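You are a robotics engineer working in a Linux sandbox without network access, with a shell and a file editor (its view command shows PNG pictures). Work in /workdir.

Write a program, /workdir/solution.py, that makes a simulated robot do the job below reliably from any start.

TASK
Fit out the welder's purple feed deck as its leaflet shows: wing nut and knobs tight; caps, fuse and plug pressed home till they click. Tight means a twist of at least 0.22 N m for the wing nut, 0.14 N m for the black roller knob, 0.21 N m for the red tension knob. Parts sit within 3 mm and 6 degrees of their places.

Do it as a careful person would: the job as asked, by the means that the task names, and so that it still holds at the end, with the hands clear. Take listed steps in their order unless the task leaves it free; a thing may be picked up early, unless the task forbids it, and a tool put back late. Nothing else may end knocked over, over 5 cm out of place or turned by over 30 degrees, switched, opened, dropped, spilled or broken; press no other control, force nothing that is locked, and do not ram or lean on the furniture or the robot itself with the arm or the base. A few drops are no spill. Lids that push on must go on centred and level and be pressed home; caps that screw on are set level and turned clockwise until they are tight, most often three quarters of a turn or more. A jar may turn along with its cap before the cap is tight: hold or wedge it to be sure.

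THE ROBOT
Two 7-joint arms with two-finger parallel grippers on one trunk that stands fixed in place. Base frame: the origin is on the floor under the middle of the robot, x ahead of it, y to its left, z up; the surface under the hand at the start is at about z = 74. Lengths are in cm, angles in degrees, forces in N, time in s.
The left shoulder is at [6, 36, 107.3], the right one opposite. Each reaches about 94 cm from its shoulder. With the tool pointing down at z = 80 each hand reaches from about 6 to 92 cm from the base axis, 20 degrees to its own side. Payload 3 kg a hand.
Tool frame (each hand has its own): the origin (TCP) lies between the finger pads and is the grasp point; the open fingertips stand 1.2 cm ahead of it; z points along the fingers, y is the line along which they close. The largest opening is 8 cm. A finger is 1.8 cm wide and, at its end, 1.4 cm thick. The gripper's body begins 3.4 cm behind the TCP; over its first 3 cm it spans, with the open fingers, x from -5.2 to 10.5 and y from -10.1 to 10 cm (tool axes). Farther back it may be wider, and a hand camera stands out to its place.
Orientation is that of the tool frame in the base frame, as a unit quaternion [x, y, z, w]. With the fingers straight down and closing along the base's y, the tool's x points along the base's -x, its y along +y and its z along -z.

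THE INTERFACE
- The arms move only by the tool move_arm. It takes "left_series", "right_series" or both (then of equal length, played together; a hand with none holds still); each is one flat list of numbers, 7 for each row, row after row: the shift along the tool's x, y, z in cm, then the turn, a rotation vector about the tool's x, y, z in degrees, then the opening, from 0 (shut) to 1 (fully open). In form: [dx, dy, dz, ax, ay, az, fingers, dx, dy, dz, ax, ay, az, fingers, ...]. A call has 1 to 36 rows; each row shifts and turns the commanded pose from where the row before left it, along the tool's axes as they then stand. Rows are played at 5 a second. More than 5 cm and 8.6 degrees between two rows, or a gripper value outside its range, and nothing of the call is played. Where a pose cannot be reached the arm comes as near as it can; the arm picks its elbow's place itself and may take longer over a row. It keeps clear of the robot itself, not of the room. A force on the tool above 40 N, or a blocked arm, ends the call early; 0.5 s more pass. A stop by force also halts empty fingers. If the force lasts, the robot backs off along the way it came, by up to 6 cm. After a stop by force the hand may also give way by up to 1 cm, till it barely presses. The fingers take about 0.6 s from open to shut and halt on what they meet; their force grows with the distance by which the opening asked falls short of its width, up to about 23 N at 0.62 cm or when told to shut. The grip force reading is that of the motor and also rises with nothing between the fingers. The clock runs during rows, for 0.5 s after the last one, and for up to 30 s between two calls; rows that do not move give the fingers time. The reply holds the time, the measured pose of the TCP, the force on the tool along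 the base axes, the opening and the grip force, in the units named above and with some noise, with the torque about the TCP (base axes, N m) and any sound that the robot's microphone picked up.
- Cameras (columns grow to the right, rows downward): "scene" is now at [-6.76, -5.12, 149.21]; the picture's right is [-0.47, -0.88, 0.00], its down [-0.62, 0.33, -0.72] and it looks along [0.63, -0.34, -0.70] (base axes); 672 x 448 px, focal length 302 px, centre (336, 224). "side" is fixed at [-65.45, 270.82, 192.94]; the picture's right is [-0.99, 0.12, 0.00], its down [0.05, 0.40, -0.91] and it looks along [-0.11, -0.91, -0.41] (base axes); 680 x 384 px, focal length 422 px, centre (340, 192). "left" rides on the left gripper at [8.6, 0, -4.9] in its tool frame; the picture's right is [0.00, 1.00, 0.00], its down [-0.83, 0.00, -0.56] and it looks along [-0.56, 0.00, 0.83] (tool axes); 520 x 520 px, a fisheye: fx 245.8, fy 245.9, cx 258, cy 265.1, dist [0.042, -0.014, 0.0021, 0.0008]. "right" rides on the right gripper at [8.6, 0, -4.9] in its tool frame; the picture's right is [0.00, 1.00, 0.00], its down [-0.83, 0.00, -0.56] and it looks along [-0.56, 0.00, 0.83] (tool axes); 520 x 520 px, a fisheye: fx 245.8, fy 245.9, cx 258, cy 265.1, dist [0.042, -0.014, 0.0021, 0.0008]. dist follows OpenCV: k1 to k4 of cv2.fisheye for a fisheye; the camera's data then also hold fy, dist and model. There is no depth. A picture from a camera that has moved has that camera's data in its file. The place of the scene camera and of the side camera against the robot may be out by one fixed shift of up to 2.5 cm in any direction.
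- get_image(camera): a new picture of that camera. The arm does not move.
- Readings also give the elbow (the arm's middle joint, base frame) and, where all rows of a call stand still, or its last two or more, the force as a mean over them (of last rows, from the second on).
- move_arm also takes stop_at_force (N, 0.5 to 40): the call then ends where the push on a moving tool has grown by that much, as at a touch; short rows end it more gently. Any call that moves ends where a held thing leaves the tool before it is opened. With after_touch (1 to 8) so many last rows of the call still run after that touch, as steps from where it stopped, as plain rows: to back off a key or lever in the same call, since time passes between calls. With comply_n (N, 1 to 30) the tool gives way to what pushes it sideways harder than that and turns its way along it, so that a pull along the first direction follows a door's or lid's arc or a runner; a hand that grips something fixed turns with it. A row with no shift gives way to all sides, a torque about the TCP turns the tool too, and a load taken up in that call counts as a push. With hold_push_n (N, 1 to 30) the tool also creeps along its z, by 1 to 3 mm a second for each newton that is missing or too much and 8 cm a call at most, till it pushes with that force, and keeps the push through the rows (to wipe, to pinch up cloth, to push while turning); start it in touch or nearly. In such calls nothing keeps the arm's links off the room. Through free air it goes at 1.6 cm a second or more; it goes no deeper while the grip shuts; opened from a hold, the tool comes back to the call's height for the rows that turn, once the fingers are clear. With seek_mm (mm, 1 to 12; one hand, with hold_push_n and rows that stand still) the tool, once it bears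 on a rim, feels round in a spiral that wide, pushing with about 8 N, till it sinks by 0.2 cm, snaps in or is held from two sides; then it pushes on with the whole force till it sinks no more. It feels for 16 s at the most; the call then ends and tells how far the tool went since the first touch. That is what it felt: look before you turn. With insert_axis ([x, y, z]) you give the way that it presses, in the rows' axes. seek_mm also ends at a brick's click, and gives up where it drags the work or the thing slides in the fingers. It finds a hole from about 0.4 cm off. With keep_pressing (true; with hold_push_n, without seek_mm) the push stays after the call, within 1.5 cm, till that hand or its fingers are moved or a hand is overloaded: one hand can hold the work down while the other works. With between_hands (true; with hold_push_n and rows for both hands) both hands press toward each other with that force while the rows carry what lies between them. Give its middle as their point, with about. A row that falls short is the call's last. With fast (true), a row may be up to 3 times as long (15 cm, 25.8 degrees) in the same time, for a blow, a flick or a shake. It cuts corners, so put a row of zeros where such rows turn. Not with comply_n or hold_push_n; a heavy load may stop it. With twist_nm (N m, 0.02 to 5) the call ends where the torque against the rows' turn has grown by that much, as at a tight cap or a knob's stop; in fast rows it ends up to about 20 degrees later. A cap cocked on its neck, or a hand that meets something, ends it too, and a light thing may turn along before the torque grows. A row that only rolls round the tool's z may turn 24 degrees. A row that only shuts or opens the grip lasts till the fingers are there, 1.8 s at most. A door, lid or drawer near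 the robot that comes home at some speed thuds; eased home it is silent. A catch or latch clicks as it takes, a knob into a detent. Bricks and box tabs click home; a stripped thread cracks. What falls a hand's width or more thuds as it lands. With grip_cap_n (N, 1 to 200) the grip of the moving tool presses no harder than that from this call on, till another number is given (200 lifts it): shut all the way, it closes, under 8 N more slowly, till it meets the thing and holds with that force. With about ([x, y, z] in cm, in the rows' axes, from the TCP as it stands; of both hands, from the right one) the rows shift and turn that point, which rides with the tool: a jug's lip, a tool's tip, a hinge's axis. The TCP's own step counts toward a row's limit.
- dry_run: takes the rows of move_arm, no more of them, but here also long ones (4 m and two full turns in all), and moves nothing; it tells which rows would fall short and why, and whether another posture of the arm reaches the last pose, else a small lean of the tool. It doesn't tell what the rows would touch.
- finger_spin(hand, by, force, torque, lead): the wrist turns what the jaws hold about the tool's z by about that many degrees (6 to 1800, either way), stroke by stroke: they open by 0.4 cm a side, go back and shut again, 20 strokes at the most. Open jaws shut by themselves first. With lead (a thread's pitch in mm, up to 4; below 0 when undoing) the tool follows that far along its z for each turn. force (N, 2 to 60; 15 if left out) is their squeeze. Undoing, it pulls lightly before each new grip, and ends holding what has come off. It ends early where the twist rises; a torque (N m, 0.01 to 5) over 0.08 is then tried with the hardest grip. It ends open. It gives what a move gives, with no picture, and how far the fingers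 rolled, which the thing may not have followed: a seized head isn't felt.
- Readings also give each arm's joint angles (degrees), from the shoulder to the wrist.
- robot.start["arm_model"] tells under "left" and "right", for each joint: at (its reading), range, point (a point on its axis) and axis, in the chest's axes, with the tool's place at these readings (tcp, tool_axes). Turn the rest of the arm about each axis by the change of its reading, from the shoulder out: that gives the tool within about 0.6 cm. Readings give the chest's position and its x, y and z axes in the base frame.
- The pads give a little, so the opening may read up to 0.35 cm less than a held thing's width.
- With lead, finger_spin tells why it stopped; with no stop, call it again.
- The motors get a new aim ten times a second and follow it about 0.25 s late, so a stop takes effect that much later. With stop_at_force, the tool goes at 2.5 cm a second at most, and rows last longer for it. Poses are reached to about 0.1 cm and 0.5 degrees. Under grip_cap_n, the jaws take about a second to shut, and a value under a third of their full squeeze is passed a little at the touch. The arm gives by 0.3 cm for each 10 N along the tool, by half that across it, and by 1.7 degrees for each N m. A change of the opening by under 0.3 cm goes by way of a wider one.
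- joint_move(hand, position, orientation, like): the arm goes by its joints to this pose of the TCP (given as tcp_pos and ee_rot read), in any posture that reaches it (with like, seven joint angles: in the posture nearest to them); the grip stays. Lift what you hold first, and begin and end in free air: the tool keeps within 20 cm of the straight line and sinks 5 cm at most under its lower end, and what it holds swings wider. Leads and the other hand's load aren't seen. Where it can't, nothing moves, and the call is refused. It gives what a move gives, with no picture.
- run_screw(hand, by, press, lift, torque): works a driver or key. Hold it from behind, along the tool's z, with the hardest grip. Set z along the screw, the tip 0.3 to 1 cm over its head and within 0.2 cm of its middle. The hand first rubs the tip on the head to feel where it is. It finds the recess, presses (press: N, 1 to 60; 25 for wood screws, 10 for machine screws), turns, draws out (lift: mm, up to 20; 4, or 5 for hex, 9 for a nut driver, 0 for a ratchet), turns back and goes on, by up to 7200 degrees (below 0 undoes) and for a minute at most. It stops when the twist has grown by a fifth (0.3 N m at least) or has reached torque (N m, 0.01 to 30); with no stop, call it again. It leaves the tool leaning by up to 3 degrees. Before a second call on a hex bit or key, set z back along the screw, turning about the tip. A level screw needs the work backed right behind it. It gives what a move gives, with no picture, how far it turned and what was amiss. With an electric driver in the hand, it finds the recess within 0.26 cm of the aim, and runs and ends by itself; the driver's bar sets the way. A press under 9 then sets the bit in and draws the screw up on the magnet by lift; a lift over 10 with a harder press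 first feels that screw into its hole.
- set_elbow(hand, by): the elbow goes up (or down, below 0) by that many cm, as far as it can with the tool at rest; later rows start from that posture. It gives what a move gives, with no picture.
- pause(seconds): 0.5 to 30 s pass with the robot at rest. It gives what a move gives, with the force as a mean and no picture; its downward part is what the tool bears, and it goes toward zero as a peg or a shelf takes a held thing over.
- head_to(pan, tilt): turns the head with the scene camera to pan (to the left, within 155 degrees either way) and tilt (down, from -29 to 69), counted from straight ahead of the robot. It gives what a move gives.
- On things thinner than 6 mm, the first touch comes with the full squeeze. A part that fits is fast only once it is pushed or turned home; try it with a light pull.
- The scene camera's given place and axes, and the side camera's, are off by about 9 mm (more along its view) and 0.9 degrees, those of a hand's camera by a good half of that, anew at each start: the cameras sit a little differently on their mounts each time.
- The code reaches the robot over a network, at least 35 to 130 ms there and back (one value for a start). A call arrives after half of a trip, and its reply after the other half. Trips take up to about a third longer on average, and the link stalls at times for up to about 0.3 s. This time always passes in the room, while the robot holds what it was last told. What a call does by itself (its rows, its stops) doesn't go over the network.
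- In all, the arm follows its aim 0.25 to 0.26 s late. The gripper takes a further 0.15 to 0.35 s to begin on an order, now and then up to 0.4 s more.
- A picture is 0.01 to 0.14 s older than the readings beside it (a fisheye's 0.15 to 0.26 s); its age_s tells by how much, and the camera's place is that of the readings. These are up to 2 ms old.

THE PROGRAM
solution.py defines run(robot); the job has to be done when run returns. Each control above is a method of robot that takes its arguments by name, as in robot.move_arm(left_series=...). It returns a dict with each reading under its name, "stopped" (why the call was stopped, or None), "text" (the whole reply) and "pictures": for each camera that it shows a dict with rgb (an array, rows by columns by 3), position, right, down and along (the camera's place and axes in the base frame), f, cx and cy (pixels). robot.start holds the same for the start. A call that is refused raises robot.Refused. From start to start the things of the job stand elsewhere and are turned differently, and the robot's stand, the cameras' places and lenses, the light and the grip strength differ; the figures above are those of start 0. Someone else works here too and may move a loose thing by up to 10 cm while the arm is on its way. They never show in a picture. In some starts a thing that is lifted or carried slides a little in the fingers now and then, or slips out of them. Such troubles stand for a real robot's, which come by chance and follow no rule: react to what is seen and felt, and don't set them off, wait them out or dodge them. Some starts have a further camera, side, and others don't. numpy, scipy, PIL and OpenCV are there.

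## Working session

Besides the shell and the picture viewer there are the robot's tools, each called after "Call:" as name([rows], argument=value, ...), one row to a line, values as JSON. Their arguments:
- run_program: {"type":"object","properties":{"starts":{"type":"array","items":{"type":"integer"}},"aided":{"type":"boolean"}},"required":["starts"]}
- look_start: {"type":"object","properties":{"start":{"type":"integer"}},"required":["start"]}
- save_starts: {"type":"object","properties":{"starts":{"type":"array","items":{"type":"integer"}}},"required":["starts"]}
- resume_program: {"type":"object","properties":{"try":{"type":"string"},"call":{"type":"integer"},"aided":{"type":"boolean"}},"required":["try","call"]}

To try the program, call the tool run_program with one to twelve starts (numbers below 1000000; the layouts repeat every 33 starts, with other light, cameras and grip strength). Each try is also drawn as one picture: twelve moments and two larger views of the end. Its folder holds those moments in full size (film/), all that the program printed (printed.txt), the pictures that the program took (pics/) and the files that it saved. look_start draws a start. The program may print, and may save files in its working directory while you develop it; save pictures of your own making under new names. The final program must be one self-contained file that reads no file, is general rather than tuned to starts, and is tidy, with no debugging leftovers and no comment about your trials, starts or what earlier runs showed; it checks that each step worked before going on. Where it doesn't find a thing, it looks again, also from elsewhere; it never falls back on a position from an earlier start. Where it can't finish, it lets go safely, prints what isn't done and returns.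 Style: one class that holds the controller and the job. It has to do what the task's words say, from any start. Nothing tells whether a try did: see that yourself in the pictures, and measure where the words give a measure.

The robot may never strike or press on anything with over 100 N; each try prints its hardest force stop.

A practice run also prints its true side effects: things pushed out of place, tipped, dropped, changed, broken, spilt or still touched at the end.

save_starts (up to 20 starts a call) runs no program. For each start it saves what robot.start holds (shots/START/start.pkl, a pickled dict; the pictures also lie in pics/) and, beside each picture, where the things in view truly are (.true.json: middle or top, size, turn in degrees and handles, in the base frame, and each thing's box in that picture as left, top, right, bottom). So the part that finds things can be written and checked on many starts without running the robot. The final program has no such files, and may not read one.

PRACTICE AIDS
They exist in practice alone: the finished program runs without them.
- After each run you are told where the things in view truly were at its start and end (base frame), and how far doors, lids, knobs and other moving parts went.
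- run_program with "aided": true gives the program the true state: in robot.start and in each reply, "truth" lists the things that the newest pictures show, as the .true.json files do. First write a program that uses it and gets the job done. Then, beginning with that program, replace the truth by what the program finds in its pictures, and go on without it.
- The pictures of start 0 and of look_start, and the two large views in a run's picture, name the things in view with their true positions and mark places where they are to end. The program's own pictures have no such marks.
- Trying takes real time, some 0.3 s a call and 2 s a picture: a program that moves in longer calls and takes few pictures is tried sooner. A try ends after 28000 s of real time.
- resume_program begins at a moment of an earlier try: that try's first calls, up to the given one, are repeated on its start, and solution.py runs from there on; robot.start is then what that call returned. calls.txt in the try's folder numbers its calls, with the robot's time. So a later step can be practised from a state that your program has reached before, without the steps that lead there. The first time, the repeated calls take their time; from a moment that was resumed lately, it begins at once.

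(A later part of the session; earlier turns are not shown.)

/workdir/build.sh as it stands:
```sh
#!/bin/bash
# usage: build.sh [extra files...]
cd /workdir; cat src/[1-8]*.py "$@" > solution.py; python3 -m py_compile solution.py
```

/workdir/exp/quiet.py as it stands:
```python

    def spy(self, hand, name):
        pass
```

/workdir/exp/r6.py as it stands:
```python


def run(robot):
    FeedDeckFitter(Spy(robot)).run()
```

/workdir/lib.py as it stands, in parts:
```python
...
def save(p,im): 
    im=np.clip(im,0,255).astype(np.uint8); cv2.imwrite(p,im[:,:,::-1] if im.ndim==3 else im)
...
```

View /workdir/v/l0.png

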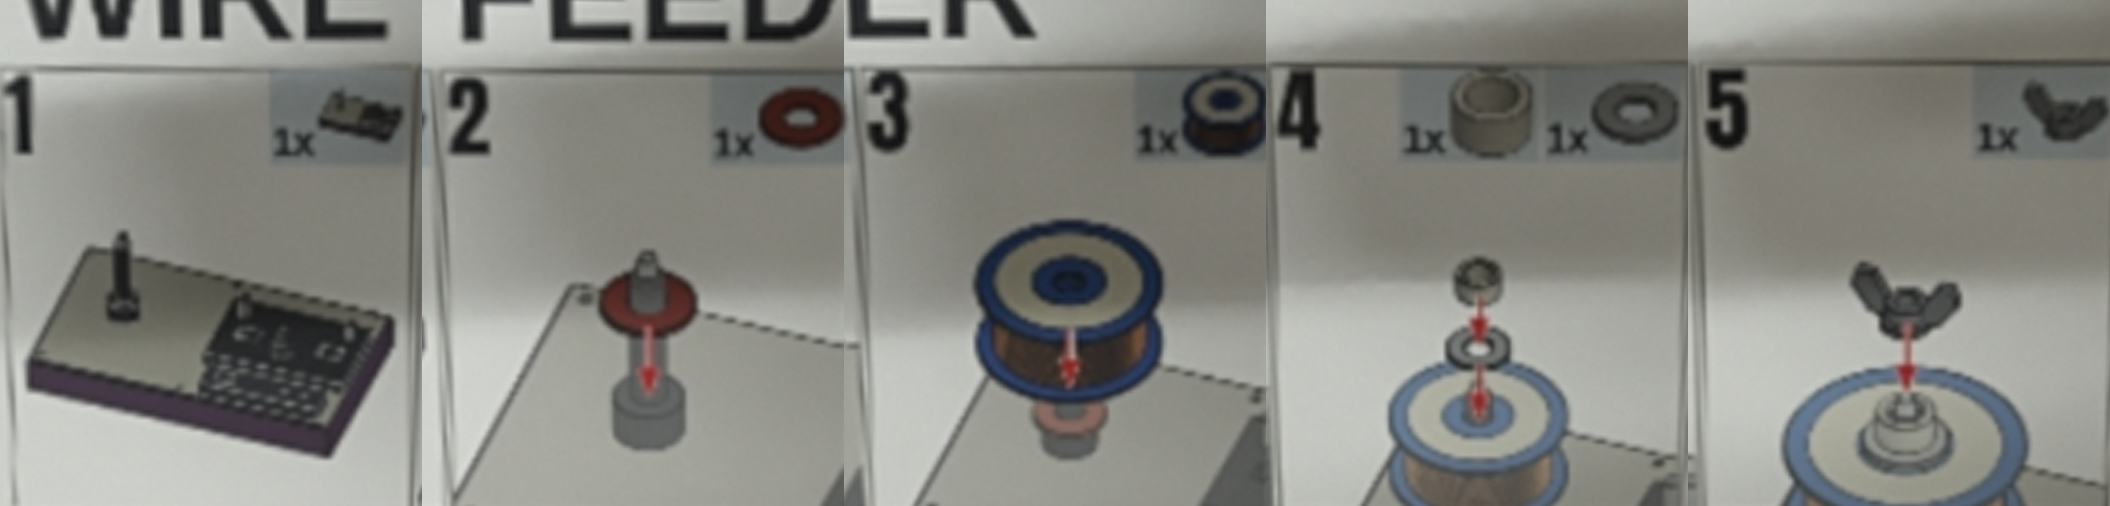

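View /workdir/v/l1.png

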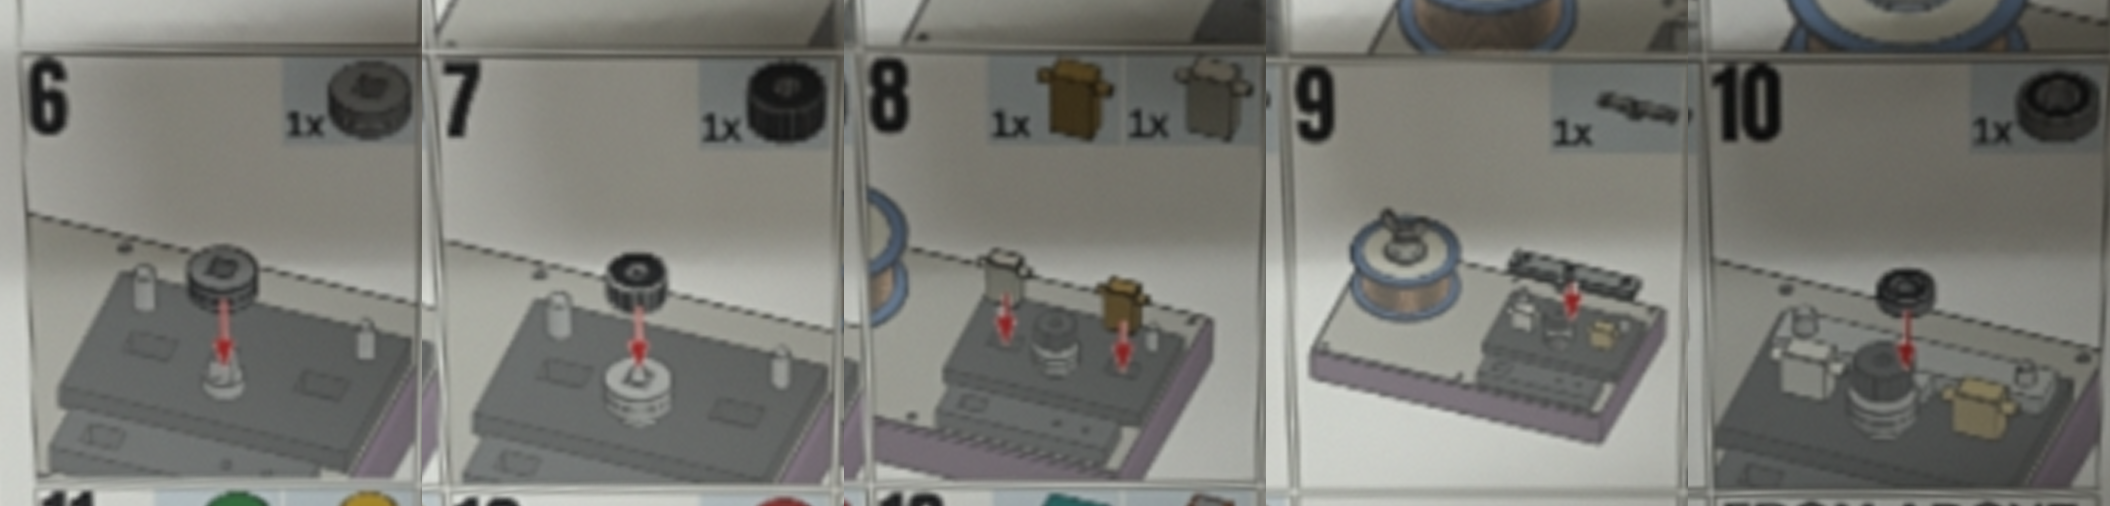

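View /workdir/v/l2.png

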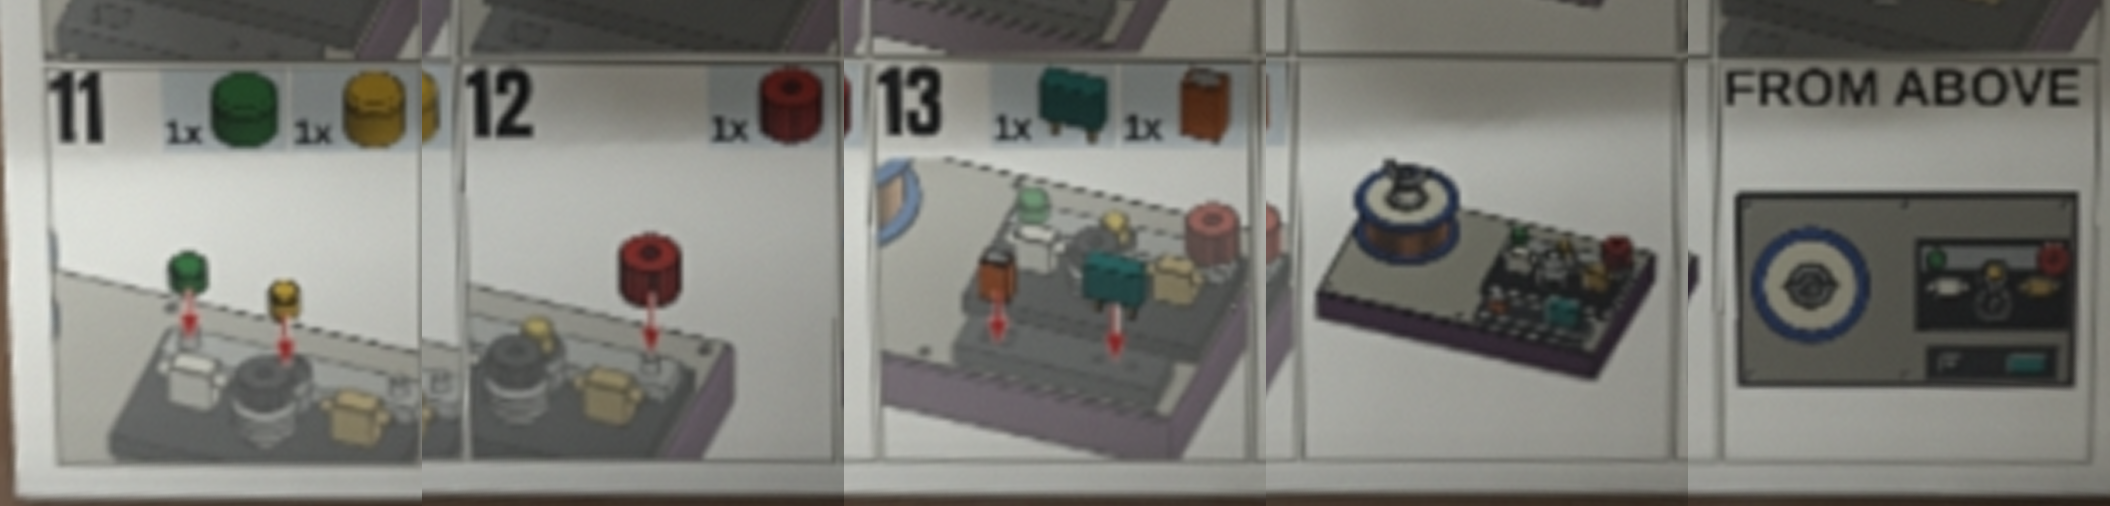

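```bash
cd /workdir; cat > endview.py <<'EOF'
import sys, glob, json, numpy as np
from PIL import Image, ImageDraw
runs = sorted(glob.glob(f'runs/{sys.argv[1]}_start*'))
tiles = []
for r in runs:
    p = sorted(glob.glob(r + '/pics/*.png'), key=lambda s: int(s.split('/')[-1].split('_')[0]))[-1]
    im = Image.open(p).convert('RGB').crop((70, 60, 450, 440)).resize((380, 380))
    ImageDraw.Draw(im).text((4, 4), r.split('_')[-1], fill=(255, 255, 0))
    tiles.append(im)
n = 4 if len(tiles) > 10 else 5 if len(tiles) > 4 else len(tiles)
M = Image.new('RGB', (380 * n, 380 * ((len(tiles) + n - 1) // n)))
for i, t in enumerate(tiles): M.paste(t, (380 * (i % n), 380 * (i // n)))
M.save('v/a.png')
EOF
python3 endview.py 039; ls runs/039_start101/pics | tail -3
```

```text
888_right.png
910_right.json
910_right.png
```

View /workdir/v/a.png

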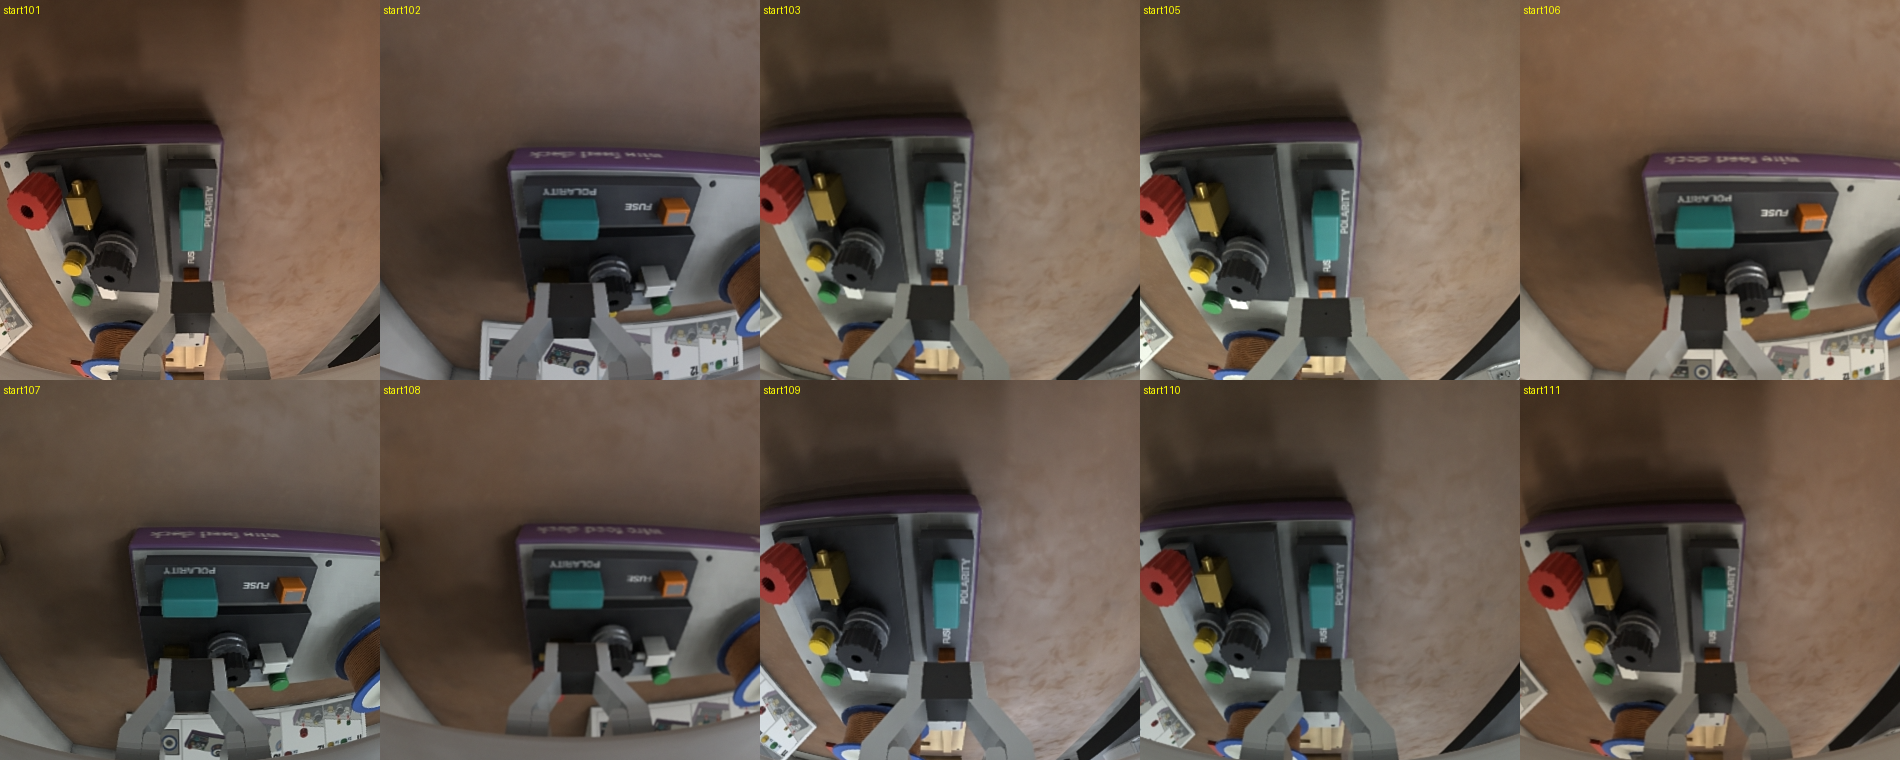

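```bash
cd /workdir; rm -rf data/039*; ./build.sh exp/quiet.py exp/dev.py exp/r6.py; cat lg2.sh keep.sh
```

```text
#!/bin/bash
# lg2.sh run pattern : compact grep of a log
cd /workdir; grep -E "$2" runs/$1/log.txt | sed 's/array//g; s/np.float64//g; s/stopped in row \([0-9]*\) ([a-z]* hand): \(.\{24\}\).*/STOP\1 \2/; s/  */ /g; s/\[ /[/g; s/ \]/]/g; s/ None *$//; s/[()]//g; s/ F \[.*T \[[^]]*\]//' | cut -c1-${W:-170}
#!/bin/bash
# keep.sh run... : copy logs and hand pictures out of runs/ before they are cleaned
cd /workdir; for r in "$@"; do for d in runs/$r; do b=$(basename $d); mkdir -p data/$b/pics; cp $d/log.pkl $d/log.txt $d/ck_surveyed.pkl data/$b/ 2>/dev/null; cp $d/pics/*_left.* $d/pics/*_right.* data/$b/pics/ 2>/dev/null; done; done
```

Call:
run_program(starts=[112,113,114,115,116,117,118,119,120,121,122,123], aided=true)

```text
start 112: the program ran to its end; ended at 1301 s after 875 calls; force stops 0; side effects: none; picture: runs/040_start112/film.png
truly, at the start (base frame, cm): brake washer middle [53.2, 13.5, 75.5], turned -90.0 degrees; blue wire spool middle [59.3, 9.5, 79.5], turned -90.0 degrees; spool washer middle [53.1, 5.9, 75.5], turned -94.0 degrees; spool collar middle [67.2, 4.9, 74.7], turned -48.0 degrees; drive roller middle [47.3, -34.9, 74.6], turned 157.0 degrees; inlet guide middle [47.1, -16.5, 75.6], turned -42.0 degrees; outlet guide middle [72.8, -35.9, 75.6], turned -117.0 degrees; pressure arm middle [64.8, -46.5, 75.3], turned 108.0 degrees; idler bearing middle [50.9, -51.7, 74.4], turned 101.0 degrees; wing nut middle [73.7, 4.7, 75.2], turned -27.0 degrees; black roller knob middle [41.7, -21.7, 74.9], turned 96.0 degrees; yellow bearing cap middle [54.2, -39.2, 74.6], turned 65.0 degrees; green pivot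 cap middle [70.9, -41.7, 74.6], turned 169.0 degrees; red tension knob middle [73.3, -46.9, 75.3], turned -126.0 degrees; orange fuse middle [74.9, -42.0, 75.3], turned -129.0 degrees; polarity plug middle [37.1, -37.7, 75.8], turned -56.0 degrees
truly, at the end (base frame, cm): blue wire spool middle [60.2, -7.8, 82.4], turned 6.0 degrees; spool washer middle [60.2, -7.8, 84.8], turned -18.0 degrees; spool collar middle [60.3, -7.8, 85.7], turned -32.0 degrees; drive roller middle [58.5, -23.5, 80.6], turned -180.0 degrees; inlet guide middle [60.0, -19.6, 79.6], turned 90.0 degrees; outlet guide middle [60.0, -27.4, 79.6], turned -90.0 degrees; pressure arm middle [61.9, -23.5, 80.5], turned -90.0 degrees; idler bearing middle [61.3, -23.5, 80.6], turned 176.0 degrees; wing nut middle [60.2, -7.8, 87.6], turned 172.0 degrees; black roller knob middle [58.5, -23.5, 82.1], turned -152.0 degrees; green pivot cap middle [62.5, -18.5, 80.9], turned 154.0 degrees; red tension knob middle [62.5, -28.5, 81.5], turned -24.0 degrees; orange fuse middle [53.3, -19.8, 79.3], turned -90.0 degrees; polarity plug middle [53.3, -26.4, 80.0], turned 90.0 degrees; stop pin middle [52.7, 36.0, 76.9], turned -90.0 degrees; stop pin middle [52.7, 30.8, 76.9], turned -90.0 degrees
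Trying again: the right hand finds no way to the place of the collar.
All parts are fitted.

start 113: the program ran to its end; ended at 1488 s after 919 calls; force stops 0; side effects: none; picture: runs/040_start113/film.png
truly, at the start (base frame, cm): brake washer middle [53.2, 8.5, 75.5], turned -90.0 degrees; blue wire spool middle [59.3, 4.5, 79.5], turned -90.0 degrees; spool washer middle [52.8, 0.7, 75.5], turned -91.0 degrees; spool collar middle [75.1, 3.0, 74.7], turned -179.0 degrees; drive roller middle [73.8, -49.4, 74.6], turned 128.0 degrees; inlet guide middle [73.3, -55.3, 75.6], turned -126.0 degrees; outlet guide middle [61.7, -54.0, 75.6], turned -26.0 degrees; pressure arm middle [71.1, -41.1, 75.3], turned 177.0 degrees; idler bearing middle [79.7, -50.0, 74.4], turned 166.0 degrees; wing nut middle [72.3, 11.8, 75.2], turned -138.0 degrees; black roller knob middle [46.9, -21.1, 74.9], turned 170.0 degrees; yellow bearing cap middle [70.8, -23.0, 74.6], turned 78.0 degrees; green pivot cap middle [35.4, -32.4, 74.6], turned -140.0 degrees; red tension knob middle [51.9, -42.8, 75.3], turned -70.0 degrees; orange fuse middle [60.5, -49.6, 75.3], turned -55.0 degrees; polarity plug middle [59.7, -44.3, 75.8], turned 21.0 degrees
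truly, at the end (base frame, cm): blue wire spool middle [60.2, -12.8, 82.4], turned 1.0 degrees; spool washer middle [60.2, -12.8, 84.8], turned -136.0 degrees; spool collar middle [60.2, -12.8, 85.7], turned -165.0 degrees; drive roller middle [58.4, -28.5, 80.6], turned -179.0 degrees; inlet guide middle [60.0, -24.6, 79.6], turned -90.0 degrees; outlet guide middle [60.0, -32.4, 79.6], turned -90.0 degrees; pressure arm middle [61.9, -28.5, 80.5], turned -90.0 degrees; wing nut middle [60.2, -12.8, 87.6], turned 163.0 degrees; black roller knob middle [58.5, -28.5, 82.1], turned -84.0 degrees; green pivot cap middle [62.5, -23.5, 81.0], turned -138.0 degrees; red tension knob middle [62.5, -33.5, 81.5], turned 40.0 degrees; orange fuse middle [53.3, -24.8, 79.3], turned 90.0 degrees; polarity plug middle [53.3, -31.4, 80.0], turned 90.0 degrees; stop pin middle [52.7, 31.0, 76.9], turned -90.0 degrees; stop pin middle [52.7, 25.8, 76.9], turned -90.0 degrees; stop pin middle [57.9, 31.0, 76.9], turned -90.0 degrees
Trying again: the pressure arm slipped out of the fingers.
All parts are fitted.

start 114: the program ran to its end; ended at 1369 s after 913 calls; force stops 0; side effects: none; picture: runs/040_start114/film.png
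truly, at the start (base frame, cm): brake washer middle [53.2, 8.5, 75.5], turned -90.0 degrees; blue wire spool middle [59.3, 4.5, 79.5], turned -90.0 degrees; spool washer middle [53.5, 1.0, 75.5], turned -95.0 degrees; spool collar middle [37.5, -11.2, 74.7], turned 57.0 degrees; drive roller middle [47.5, -15.6, 74.6], turned -57.0 degrees; inlet guide middle [43.0, -27.2, 75.6], turned 138.0 degrees; outlet guide middle [60.0, -54.7, 75.6], turned -152.0 degrees; pressure arm middle [55.2, -44.9, 75.3], turned -92.0 degrees; idler bearing middle [77.6, -33.7, 74.4], turned -67.0 degrees; wing nut middle [74.8, 0.2, 75.2], turned 6.0 degrees; black roller knob middle [67.1, -42.8, 74.9], turned -45.0 degrees; yellow bearing cap middle [73.4, -31.2, 74.6], turned 151.0 degrees; green pivot cap middle [68.4, -51.0, 74.6], turned 70.0 degrees; red tension knob middle [63.7, -49.2, 75.3], turned -81.0 degrees; orange fuse middle [80.8, -42.6, 75.3], turned -83.0 degrees; polarity plug middle [73.1, -46.1, 75.8], turned -128.0 degrees
truly, at the end (base frame, cm): blue wire spool middle [60.2, -12.8, 82.4], turned 0.0 degrees; spool washer middle [60.2, -12.8, 84.8], turned -21.0 degrees; spool collar middle [60.2, -12.8, 85.7], turned 72.0 degrees; drive roller middle [58.4, -28.4, 80.6], turned -90.0 degrees; inlet guide middle [60.0, -24.6, 79.6], turned -90.0 degrees; outlet guide middle [60.0, -32.4, 79.6], turned 90.0 degrees; pressure arm middle [62.0, -28.5, 80.5], turned -90.0 degrees; wing nut middle [60.2, -12.8, 87.6], turned 156.0 degrees; black roller knob middle [58.5, -28.5, 82.1], turned 62.0 degrees; green pivot cap middle [62.5, -23.5, 81.0], turned 115.0 degrees; red tension knob middle [62.5, -33.5, 81.5], turned 63.0 degrees; orange fuse middle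 [53.3, -24.8, 79.3], turned 90.0 degrees; polarity plug middle [53.3, -31.4, 80.0], turned -90.0 degrees; stop pin middle [52.7, 31.0, 76.9], turned -90.0 degrees; stop pin middle [52.7, 25.8, 76.9], turned -90.0 degrees; stop pin middle [57.9, 31.0, 76.9], turned -90.0 degrees
Trying again: the black knob is not where it was.
All parts are fitted.

start 115: the program ran to its end; ended at 1411 s after 873 calls; force stops 0; side effects: none; picture: runs/040_start115/film.png
truly, at the start (base frame, cm): brake washer middle [63.2, 8.5, 75.5], turned -90.0 degrees; blue wire spool middle [69.3, 4.5, 79.5], turned -90.0 degrees; spool washer middle [63.2, 1.0, 75.5], turned -90.0 degrees; spool collar middle [51.0, 1.2, 74.7], turned -77.0 degrees; drive roller middle [62.7, -45.0, 74.6], turned 27.0 degrees; inlet guide middle [69.2, -50.1, 75.6], turned -82.0 degrees; outlet guide middle [56.4, -45.1, 75.6], turned -113.0 degrees; pressure arm middle [43.2, -31.6, 75.3], turned -155.0 degrees; idler bearing middle [82.2, -7.9, 74.4], turned -122.0 degrees; wing nut middle [78.6, 1.7, 75.2], turned -98.0 degrees; black roller knob middle [80.7, -50.9, 74.9], turned -97.0 degrees; green pivot cap middle [84.5, -55.5, 74.6], turned 41.0 degrees; red tension knob middle [81.0, -42.9, 75.3], turned -149.0 degrees; orange fuse middle [90.1, -43.7, 75.3], turned -54.0 degrees; polarity plug middle [82.7, -36.8, 75.8], turned 168.0 degrees; stop pin middle [62.7, 20.6, 76.9], turned -90.0 degrees
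truly, at the end (base frame, cm): blue wire spool middle [70.2, -12.7, 82.4], turned 5.0 degrees; spool washer middle [70.2, -12.8, 84.8], turned -21.0 degrees; spool collar middle [70.2, -12.8, 85.7], turned -62.0 degrees; drive roller middle [68.5, -28.4, 80.6], turned -1.0 degrees; inlet guide middle [70.0, -24.5, 79.6], turned 90.0 degrees; outlet guide middle [70.0, -32.4, 79.6], turned -90.0 degrees; pressure arm middle [72.0, -28.4, 80.5], turned -90.0 degrees; idler bearing middle [71.3, -28.5, 80.6], turned 39.0 degrees; wing nut middle [70.2, -12.8, 87.6], turned -22.0 degrees; black roller knob middle [68.5, -28.5, 82.1], turned 68.0 degrees; green pivot cap middle [72.5, -23.5, 80.9], turned 160.0 degrees; red tension knob middle [72.5, -33.5, 81.5], turned -35.0 degrees; orange fuse middle [63.3, -24.8, 79.3], turned -90.0 degrees; polarity plug middle [63.3, -31.4, 80.0], turned 90.0 degrees; stop pin middle [62.7, 31.0, 76.9], turned -90.0 degrees; stop pin middle [62.7, 25.8, 76.9], turned -90.0 degrees
Trying again: the idler bearing slipped out of the fingers.
Trying again: the right hand finds no way to the idler bearing.
All parts are fitted.

start 116: the program ran to its end; ended at 1346 s after 888 calls; force stops 0; side effects: none; picture: runs/040_start116/film.png
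truly, at the start (base frame, cm): brake washer middle [58.2, 13.5, 75.5], turned -90.0 degrees; blue wire spool middle [64.3, 9.5, 79.5], turned -90.0 degrees; spool washer middle [58.2, 6.0, 75.5], turned -90.0 degrees; spool collar middle [82.5, -15.7, 74.7], turned 51.0 degrees; drive roller middle [78.1, -27.1, 74.6], turned 82.0 degrees; inlet guide middle [49.2, -17.5, 75.6], turned 153.0 degrees; outlet guide middle [48.1, -28.8, 75.6], turned -152.0 degrees; pressure arm middle [43.0, -24.0, 75.3], turned 0.0 degrees; idler bearing middle [48.6, -45.7, 74.4], turned -111.0 degrees; wing nut middle [51.8, -1.0, 75.2], turned 116.0 degrees; black roller knob middle [77.1, -41.1, 74.9], turned 32.0 degrees; yellow bearing cap middle [84.4, -41.5, 74.6], turned -154.0 degrees; green pivot cap middle [69.9, -51.4, 74.6], turned 40.0 degrees; red tension knob middle [83.2, -45.8, 75.3], turned 19.0 degrees; orange fuse middle [68.1, -45.8, 75.3], turned 64.0 degrees; polarity plug middle [70.6, -36.4, 75.8], turned -29.0 degrees
truly, at the end (base frame, cm): blue wire spool middle [65.2, -7.8, 82.4], turned 2.0 degrees; spool washer middle [65.2, -7.8, 84.8], turned -137.0 degrees; spool collar middle [65.2, -7.8, 85.7], turned 65.0 degrees; drive roller middle [63.4, -23.5, 80.6], turned 91.0 degrees; inlet guide middle [64.9, -19.6, 79.6], turned -90.0 degrees; outlet guide middle [64.9, -27.4, 79.6], turned -90.0 degrees; pressure arm middle [66.9, -23.5, 80.5], turned -90.0 degrees; idler bearing middle [66.3, -23.5, 80.6], turned -157.0 degrees; wing nut middle [65.2, -7.8, 87.6], turned -23.0 degrees; black roller knob middle [63.4, -23.5, 82.1], turned 137.0 degrees; green pivot cap middle [67.4, -18.5, 80.9], turned 160.0 degrees; red tension knob middle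 [67.4, -28.5, 81.5], turned -169.0 degrees; orange fuse middle [58.2, -19.8, 79.3], turned -90.0 degrees; polarity plug middle [58.2, -26.4, 80.0], turned 90.0 degrees; stop pin middle [57.7, 36.0, 76.9], turned -90.0 degrees; stop pin middle [57.7, 30.8, 76.9], turned -90.0 degrees
Trying again: the drive roller is not where it was.
All parts are fitted.

start 117: the program ran to its end; ended at 1471 s after 898 calls; force stops 0; side effects: none; picture: runs/040_start117/film.png
truly, at the start (base frame, cm): brake washer middle [53.2, -1.5, 75.5], turned -90.0 degrees; blue wire spool middle [59.3, -5.5, 79.5], turned -90.0 degrees; spool washer middle [52.8, -7.4, 75.5], turned -87.0 degrees; spool collar middle [73.3, -17.8, 74.7], turned -56.0 degrees; drive roller middle [43.7, -42.7, 74.6], turned 137.0 degrees; inlet guide middle [92.5, -55.2, 75.6], turned 11.0 degrees; outlet guide middle [55.2, -55.0, 75.6], turned 78.0 degrees; pressure arm middle [74.2, -34.9, 75.3], turned 85.0 degrees; idler bearing middle [60.7, -61.7, 74.4], turned -122.0 degrees; wing nut middle [70.5, -11.5, 75.2], turned -85.0 degrees; black roller knob middle [38.7, -52.3, 74.9], turned -15.0 degrees; yellow bearing cap middle [62.0, -56.6, 74.6], turned 141.0 degrees; green pivot cap middle [65.3, -49.1, 74.6], turned 175.0 degrees; red tension knob middle [69.5, -64.7, 75.3], turned 67.0 degrees; orange fuse middle [59.5, -50.9, 75.3], turned -153.0 degrees; polarity plug middle [40.9, -57.9, 75.8], turned 17.0 degrees
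truly, at the end (base frame, cm): blue wire spool middle [60.2, -22.8, 82.4], turned 2.0 degrees; spool washer middle [60.2, -22.8, 84.8], turned -11.0 degrees; spool collar middle [60.2, -22.8, 85.7], turned -27.0 degrees; drive roller middle [58.5, -38.5, 80.6], turned -179.0 degrees; inlet guide middle [60.0, -34.6, 79.6], turned 90.0 degrees; outlet guide middle [60.0, -42.4, 79.6], turned 90.0 degrees; pressure arm middle [62.0, -38.5, 80.5], turned -90.0 degrees; idler bearing middle [61.3, -38.5, 80.6], turned -63.0 degrees; wing nut middle [60.2, -22.8, 87.6], turned 162.0 degrees; black roller knob middle [58.5, -38.5, 82.1], turned 95.0 degrees; yellow bearing cap middle [61.3, -38.5, 81.7], turned 157.0 degrees; green pivot cap middle [62.5, -33.5, 80.9], turned -110.0 degrees; red tension knob middle [62.5, -43.5, 81.5], turned -96.0 degrees; orange fuse middle [53.3, -34.8, 79.3], turned -89.0 degrees; polarity plug middle [53.3, -41.4, 80.0], turned 90.0 degrees; stop pin middle [52.7, 21.0, 76.9], turned -90.0 degrees
Trying again: the brake washer slipped out of the fingers.
Trying again: the pressure arm is not where it was.
All parts are fitted.

start 118: the program ran to its end; ended at 1495 s after 999 calls; force stops 2, the hardest at 40 N; side effects: none; picture: runs/040_start118/film.png
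truly, at the start (base frame, cm): brake washer middle [63.2, 13.5, 75.5], turned -90.0 degrees; blue wire spool middle [69.3, 9.5, 79.5], turned -90.0 degrees; spool washer middle [63.7, 5.6, 75.5], turned -90.0 degrees; spool collar middle [81.8, 3.6, 74.7], turned -167.0 degrees; drive roller middle [82.3, -20.3, 74.6], turned -63.0 degrees; inlet guide middle [55.8, -49.4, 75.6], turned -159.0 degrees; outlet guide middle [56.3, -15.9, 75.6], turned 60.0 degrees; pressure arm middle [70.3, -41.2, 75.3], turned -108.0 degrees; idler bearing middle [52.9, -25.1, 74.4], turned -114.0 degrees; wing nut middle [80.7, 10.1, 75.2], turned 164.0 degrees; black roller knob middle [80.5, -36.7, 74.9], turned 91.0 degrees; yellow bearing cap middle [56.6, -35.8, 74.6], turned -44.0 degrees; green pivot cap middle [84.4, -32.3, 74.6], turned -93.0 degrees; red tension knob middle [82.6, -26.8, 75.3], turned 149.0 degrees; orange fuse middle [88.3, -47.6, 75.3], turned -105.0 degrees; polarity plug middle [61.4, -36.6, 75.8], turned 140.0 degrees
truly, at the end (base frame, cm): blue wire spool middle [70.1, -7.8, 82.4], turned 8.0 degrees; spool washer middle [70.1, -7.8, 84.8], turned -76.0 degrees; spool collar middle [70.1, -7.8, 85.7], turned -167.0 degrees; drive roller middle [68.4, -23.5, 80.6], turned -90.0 degrees; inlet guide middle [69.9, -19.5, 79.6], turned 90.0 degrees; outlet guide middle [69.9, -27.3, 79.6], turned 90.0 degrees; pressure arm middle [71.9, -23.4, 80.5], turned -90.0 degrees; idler bearing middle [71.2, -23.4, 80.6], turned -114.0 degrees; wing nut middle [70.1, -7.8, 87.6], turned -39.0 degrees; black roller knob middle [68.4, -23.5, 82.1], turned -157.0 degrees; yellow bearing cap middle [71.2, -23.4, 81.7], turned -28.0 degrees; green pivot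 cap middle [72.4, -18.5, 81.0], turned -109.0 degrees; red tension knob middle [72.4, -28.5, 81.5], turned -105.0 degrees; orange fuse middle [63.2, -19.8, 79.3], turned 90.0 degrees; polarity plug middle [63.2, -26.4, 80.0], turned -90.0 degrees; stop pin middle [62.7, 36.0, 76.9], turned -90.0 degrees
Trying again: the brake washer slipped out of the fingers.
Trying again: the fingers did not close on the spool washer.
All parts are fitted.

start 119: the program ran to its end; ended at 1100 s after 582 calls; force stops 0; side effects: none; picture: runs/040_start119/film.png
truly, at the start (base frame, cm): brake washer middle [58.0, 8.6, 75.5], turned -87.0 degrees; blue wire spool middle [64.3, 4.5, 79.5], turned -90.0 degrees; spool washer middle [58.5, 0.8, 75.5], turned -93.0 degrees; spool collar middle [49.4, -28.7, 74.7], turned 94.0 degrees; drive roller middle [52.7, -48.4, 74.6], turned -33.0 degrees; inlet guide middle [79.4, -36.7, 75.6], turned -87.0 degrees; outlet guide middle [58.4, -44.1, 75.6], turned -109.0 degrees; pressure arm middle [90.0, -42.4, 75.3], turned 97.0 degrees; idler bearing middle [78.4, -19.1, 74.4], turned -68.0 degrees; wing nut middle [50.0, -7.7, 75.2], turned -36.0 degrees; black roller knob middle [63.7, -46.4, 74.9], turned -155.0 degrees; yellow bearing cap middle [81.5, -23.3, 74.6], turned 158.0 degrees; green pivot cap middle [83.5, -37.8, 74.6], turned 118.0 degrees; red tension knob middle [81.4, -9.5, 75.3], turned -113.0 degrees; orange fuse middle [72.3, -44.0, 75.3], turned 174.0 degrees; polarity plug middle [87.0, -52.5, 75.8], turned -37.0 degrees
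truly, at the end (base frame, cm): blue wire spool middle [65.2, -12.7, 82.4], turned -1.0 degrees; spool washer middle [65.2, -12.8, 84.8], turned -138.0 degrees; spool collar middle [65.2, -12.8, 85.7], turned 109.0 degrees; drive roller middle [63.5, -28.5, 80.6], turned -1.0 degrees; inlet guide middle [65.0, -24.6, 79.6], turned 90.0 degrees; outlet guide middle [65.0, -32.3, 79.6], turned -90.0 degrees; pressure arm middle [98.0, -45.0, 75.3], turned 95.0 degrees; idler bearing middle [78.4, -19.1, 74.4], turned -68.0 degrees; wing nut middle [65.2, -12.8, 87.6], turned 163.0 degrees; black roller knob middle [63.5, -28.5, 82.1], turned -52.0 degrees; green pivot cap middle [83.5, -37.8, 74.6], turned 118.0 degrees; red tension knob middle [81.4, -9.5, 75.3], turned -113.0 degrees; orange fuse middle [72.3, -44.0, 75.3], turned 174.0 degrees; polarity plug middle [87.0, -52.5, 75.8], turned -37.0 degrees; stop pin middle [57.7, 31.0, 76.9], turned -90.0 degrees; stop pin middle [57.7, 25.8, 76.9], turned -90.0 degrees
Trying again: the wing nut slipped out of the fingers.
Trying again: the pressure arm is not where it was.
Trying again: no hand gets round the pressure arm.
Trying again: no hand gets round the pressure arm.
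Trying again: no hand gets round the pressure arm.
Trying again: no hand gets round the pressure arm.
Trying again: no hand gets round the pressure arm.
Trying again: no hand gets round the pressure arm.
Trying again: no hand gets round the pressure arm.
Giving up: the troubles do not end.
Not done: pressure arm, idler bearing, green cap, yellow cap, red knob, fuse, plug.

start 120: the program ran to its end; ended at 1371 s after 865 calls; force stops 0; side effects: none; picture: runs/040_start120/film.png
truly, at the start (base frame, cm): brake washer middle [58.2, 8.5, 75.5], turned -90.0 degrees; blue wire spool middle [64.3, 4.5, 79.5], turned -90.0 degrees; spool washer middle [58.2, 2.7, 75.5], turned -78.0 degrees; spool collar middle [78.0, -7.0, 74.7], turned 35.0 degrees; drive roller middle [68.4, -56.3, 74.6], turned -69.0 degrees; inlet guide middle [62.8, -46.9, 75.6], turned 165.0 degrees; outlet guide middle [47.6, -35.2, 75.6], turned 5.0 degrees; pressure arm middle [73.2, -46.5, 75.3], turned -91.0 degrees; idler bearing middle [92.9, -49.7, 74.4], turned -173.0 degrees; wing nut middle [71.9, 6.6, 75.2], turned -143.0 degrees; black roller knob middle [80.9, -49.8, 74.9], turned -82.0 degrees; yellow bearing cap middle [55.7, -48.0, 74.6], turned -114.0 degrees; green pivot cap middle [41.9, -43.0, 74.6], turned 21.0 degrees; red tension knob middle [80.5, -25.4, 75.3], turned 80.0 degrees; orange fuse middle [89.5, -42.7, 75.3], turned -50.0 degrees; polarity plug middle [62.9, -42.0, 75.8], turned 111.0 degrees
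truly, at the end (base frame, cm): blue wire spool middle [65.2, -12.8, 82.4], turned 1.0 degrees; spool washer middle [65.2, -12.8, 84.8], turned -3.0 degrees; spool collar middle [65.2, -12.8, 85.7], turned 65.0 degrees; drive roller middle [63.5, -28.5, 80.6], turned 2.0 degrees; inlet guide middle [65.0, -24.6, 79.6], turned 90.0 degrees; outlet guide middle [65.0, -32.4, 79.6], turned 90.0 degrees; pressure arm middle [67.0, -28.5, 80.5], turned -90.0 degrees; idler bearing middle [66.3, -28.5, 80.6], turned -165.0 degrees; wing nut middle [65.2, -12.8, 87.6], turned -19.0 degrees; black roller knob middle [63.5, -28.5, 82.1], turned 68.0 degrees; yellow bearing cap middle [66.3, -28.5, 81.7], turned -39.0 degrees; green pivot cap middle [67.5, -23.5, 80.9], turned 6.0 degrees; red tension knob middle [67.5, -33.5, 81.5], turned -170.0 degrees; orange fuse middle [58.3, -24.8, 79.3], turned -90.0 degrees; polarity plug middle [58.3, -31.4, 80.0], turned -90.0 degrees; stop pin middle [57.7, 31.0, 76.9], turned -90.0 degrees
All parts are fitted.

start 121: the program ran to its end; ended at 1732 s after 1073 calls; force stops 0; side effects: none; picture: runs/040_start121/film.png
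truly, at the start (base frame, cm): brake washer middle [58.3, 13.5, 75.5], turned -90.0 degrees; blue wire spool middle [64.3, 9.5, 79.5], turned -90.0 degrees; spool washer middle [57.6, 6.8, 75.5], turned -88.0 degrees; spool collar middle [76.8, 6.0, 74.7], turned -88.0 degrees; drive roller middle [75.2, -36.2, 74.6], turned -33.0 degrees; inlet guide middle [54.6, -46.0, 75.6], turned 28.0 degrees; outlet guide middle [51.4, -18.8, 75.6], turned 130.0 degrees; pressure arm middle [89.9, -46.5, 75.3], turned -118.0 degrees; idler bearing middle [77.7, -16.3, 74.4], turned 16.0 degrees; wing nut middle [38.6, 6.0, 75.2], turned -128.0 degrees; black roller knob middle [60.9, -42.1, 74.9], turned 69.0 degrees; yellow bearing cap middle [63.1, -34.7, 74.6], turned -154.0 degrees; green pivot cap middle [39.3, -42.9, 74.6], turned 23.0 degrees; red tension knob middle [75.6, -46.7, 75.3], turned -168.0 degrees; orange fuse middle [77.8, -11.4, 75.3], turned 31.0 degrees; polarity plug middle [77.3, -26.9, 75.8], turned -39.0 degrees
truly, at the end (base frame, cm): blue wire spool middle [65.2, -7.8, 82.4], turned 4.0 degrees; spool washer middle [65.2, -7.8, 84.8], turned -13.0 degrees; spool collar middle [65.2, -7.8, 85.7], turned -73.0 degrees; drive roller middle [63.5, -23.5, 80.6], turned 0.0 degrees; inlet guide middle [65.0, -19.6, 79.6], turned -91.0 degrees; outlet guide middle [64.9, -27.4, 79.6], turned -90.0 degrees; pressure arm middle [67.0, -23.5, 80.5], turned -90.0 degrees; idler bearing middle [66.3, -23.5, 80.6], turned 30.0 degrees; wing nut middle [65.2, -7.8, 87.6], turned -17.0 degrees; black roller knob middle [63.5, -23.5, 82.1], turned 175.0 degrees; yellow bearing cap middle [66.3, -23.5, 81.7], turned -64.0 degrees; green pivot cap middle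 [67.5, -18.5, 80.9], turned 14.0 degrees; red tension knob middle [67.5, -28.5, 81.5], turned -5.0 degrees; orange fuse middle [58.3, -19.8, 79.3], turned 90.0 degrees; polarity plug middle [58.3, -26.4, 80.0], turned 90.0 degrees; stop pin middle [57.7, 36.0, 76.9], turned -90.0 degrees
Trying again: the fingers did not close on the pressure arm.
Trying again: the fingers did not close on the pressure arm.
Trying again: the plug does not go onto its place.
All parts are fitted.

start 122: the program ran to its end; ended at 1362 s after 873 calls; force stops 0; side effects: none; picture: runs/040_start122/film.png
truly, at the start (base frame, cm): brake washer middle [53.2, 3.5, 75.5], turned -90.0 degrees; blue wire spool middle [59.3, -0.5, 79.5], turned -90.0 degrees; spool washer middle [53.2, -4.0, 75.5], turned -90.0 degrees; spool collar middle [68.7, -1.7, 74.7], turned 123.0 degrees; drive roller middle [50.3, -45.7, 74.6], turned -96.0 degrees; inlet guide middle [64.5, -54.0, 75.6], turned -122.0 degrees; outlet guide middle [60.0, -50.9, 75.6], turned -109.0 degrees; pressure arm middle [82.4, -54.2, 75.3], turned 111.0 degrees; idler bearing middle [62.1, -61.5, 74.4], turned 149.0 degrees; wing nut middle [69.5, 5.2, 75.2], turned 15.0 degrees; black roller knob middle [69.6, -57.2, 74.9], turned -169.0 degrees; yellow bearing cap middle [39.4, -27.5, 74.6], turned 13.0 degrees; green pivot cap middle [73.9, -37.8, 74.6], turned -162.0 degrees; red tension knob middle [66.2, -47.3, 75.3], turned 67.0 degrees; orange fuse middle [72.4, -42.2, 75.3], turned -52.0 degrees; polarity plug middle [74.4, -46.2, 75.8], turned -24.0 degrees
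truly, at the end (base frame, cm): blue wire spool middle [60.2, -17.8, 82.4], turned -1.0 degrees; spool washer middle [60.2, -17.9, 84.8], turned -15.0 degrees; spool collar middle [60.1, -17.9, 85.7], turned 138.0 degrees; drive roller middle [58.5, -33.5, 80.6], turned -90.0 degrees; inlet guide middle [60.0, -29.6, 79.6], turned -90.0 degrees; outlet guide middle [59.9, -37.4, 79.6], turned -90.0 degrees; pressure arm middle [61.9, -33.5, 80.5], turned -90.0 degrees; wing nut middle [60.2, -17.8, 87.6], turned -51.0 degrees; black roller knob middle [58.4, -33.5, 82.1], turned -4.0 degrees; yellow bearing cap middle [61.2, -33.5, 81.7], turned 27.0 degrees; green pivot cap middle [62.4, -28.5, 80.9], turned -177.0 degrees; red tension knob middle [62.4, -38.5, 81.5], turned -179.0 degrees; orange fuse middle [53.2, -29.8, 79.3], turned 90.0 degrees; polarity plug middle [53.2, -36.4, 80.0], turned 90.0 degrees; stop pin middle [52.7, 26.0, 76.9], turned -90.0 degrees; stop pin middle [52.7, 20.8, 76.9], turned -90.0 degrees
All parts are fitted.

start 123: the program ran to its end; ended at 1290 s after 844 calls; force stops 0; side effects: none; picture: runs/040_start123/film.png
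truly, at the start (base frame, cm): brake washer middle [58.2, 13.5, 75.5], turned -90.0 degrees; blue wire spool middle [64.3, 9.5, 79.5], turned -90.0 degrees; spool washer middle [58.6, 5.8, 75.5], turned -89.0 degrees; spool collar middle [45.4, 9.6, 74.7], turned 88.0 degrees; drive roller middle [76.7, -20.5, 74.6], turned 115.0 degrees; inlet guide middle [83.8, -27.0, 75.6], turned 131.0 degrees; outlet guide middle [41.2, -37.6, 75.6], turned 23.0 degrees; pressure arm middle [45.7, -17.6, 75.3], turned -85.0 degrees; idler bearing middle [70.1, -35.0, 74.4], turned 43.0 degrees; wing nut middle [46.2, -2.3, 75.2], turned -17.0 degrees; black roller knob middle [75.8, -39.9, 74.9], turned 26.0 degrees; yellow bearing cap middle [81.1, -46.1, 74.6], turned 39.0 degrees; green pivot cap middle [83.6, -31.4, 74.6], turned 118.0 degrees; red tension knob middle [81.7, -38.1, 75.3], turned 109.0 degrees; orange fuse middle [47.2, -37.7, 75.3], turned 26.0 degrees; polarity plug middle [64.8, -45.3, 75.8], turned 109.0 degrees
truly, at the end (base frame, cm): blue wire spool middle [65.2, -7.8, 82.4], turned 2.0 degrees; spool washer middle [65.2, -7.8, 84.8], turned -74.0 degrees; spool collar middle [65.2, -7.7, 85.7], turned 103.0 degrees; drive roller middle [63.5, -23.4, 80.6], turned 89.0 degrees; inlet guide middle [65.0, -19.6, 79.6], turned -90.0 degrees; outlet guide middle [65.0, -27.4, 79.6], turned 90.0 degrees; pressure arm middle [67.0, -23.5, 80.5], turned -90.0 degrees; wing nut middle [65.2, -7.8, 87.6], turned 156.0 degrees; black roller knob middle [63.5, -23.5, 82.1], turned 131.0 degrees; green pivot cap middle [67.5, -18.5, 80.9], turned 103.0 degrees; red tension knob middle [67.5, -28.5, 81.5], turned -141.0 degrees; orange fuse middle [58.3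, -19.8, 79.3], turned 90.0 degrees; polarity plug middle [58.3, -26.3, 80.0], turned -90.0 degrees; stop pin middle [57.7, 36.0, 76.9], turned -90.0 degrees; stop pin middle [57.7, 30.8, 76.9], turned -90.0 degrees; stop pin middle [57.7, 25.6, 76.9], turned -90.0 degrees
All parts are fitted.
```

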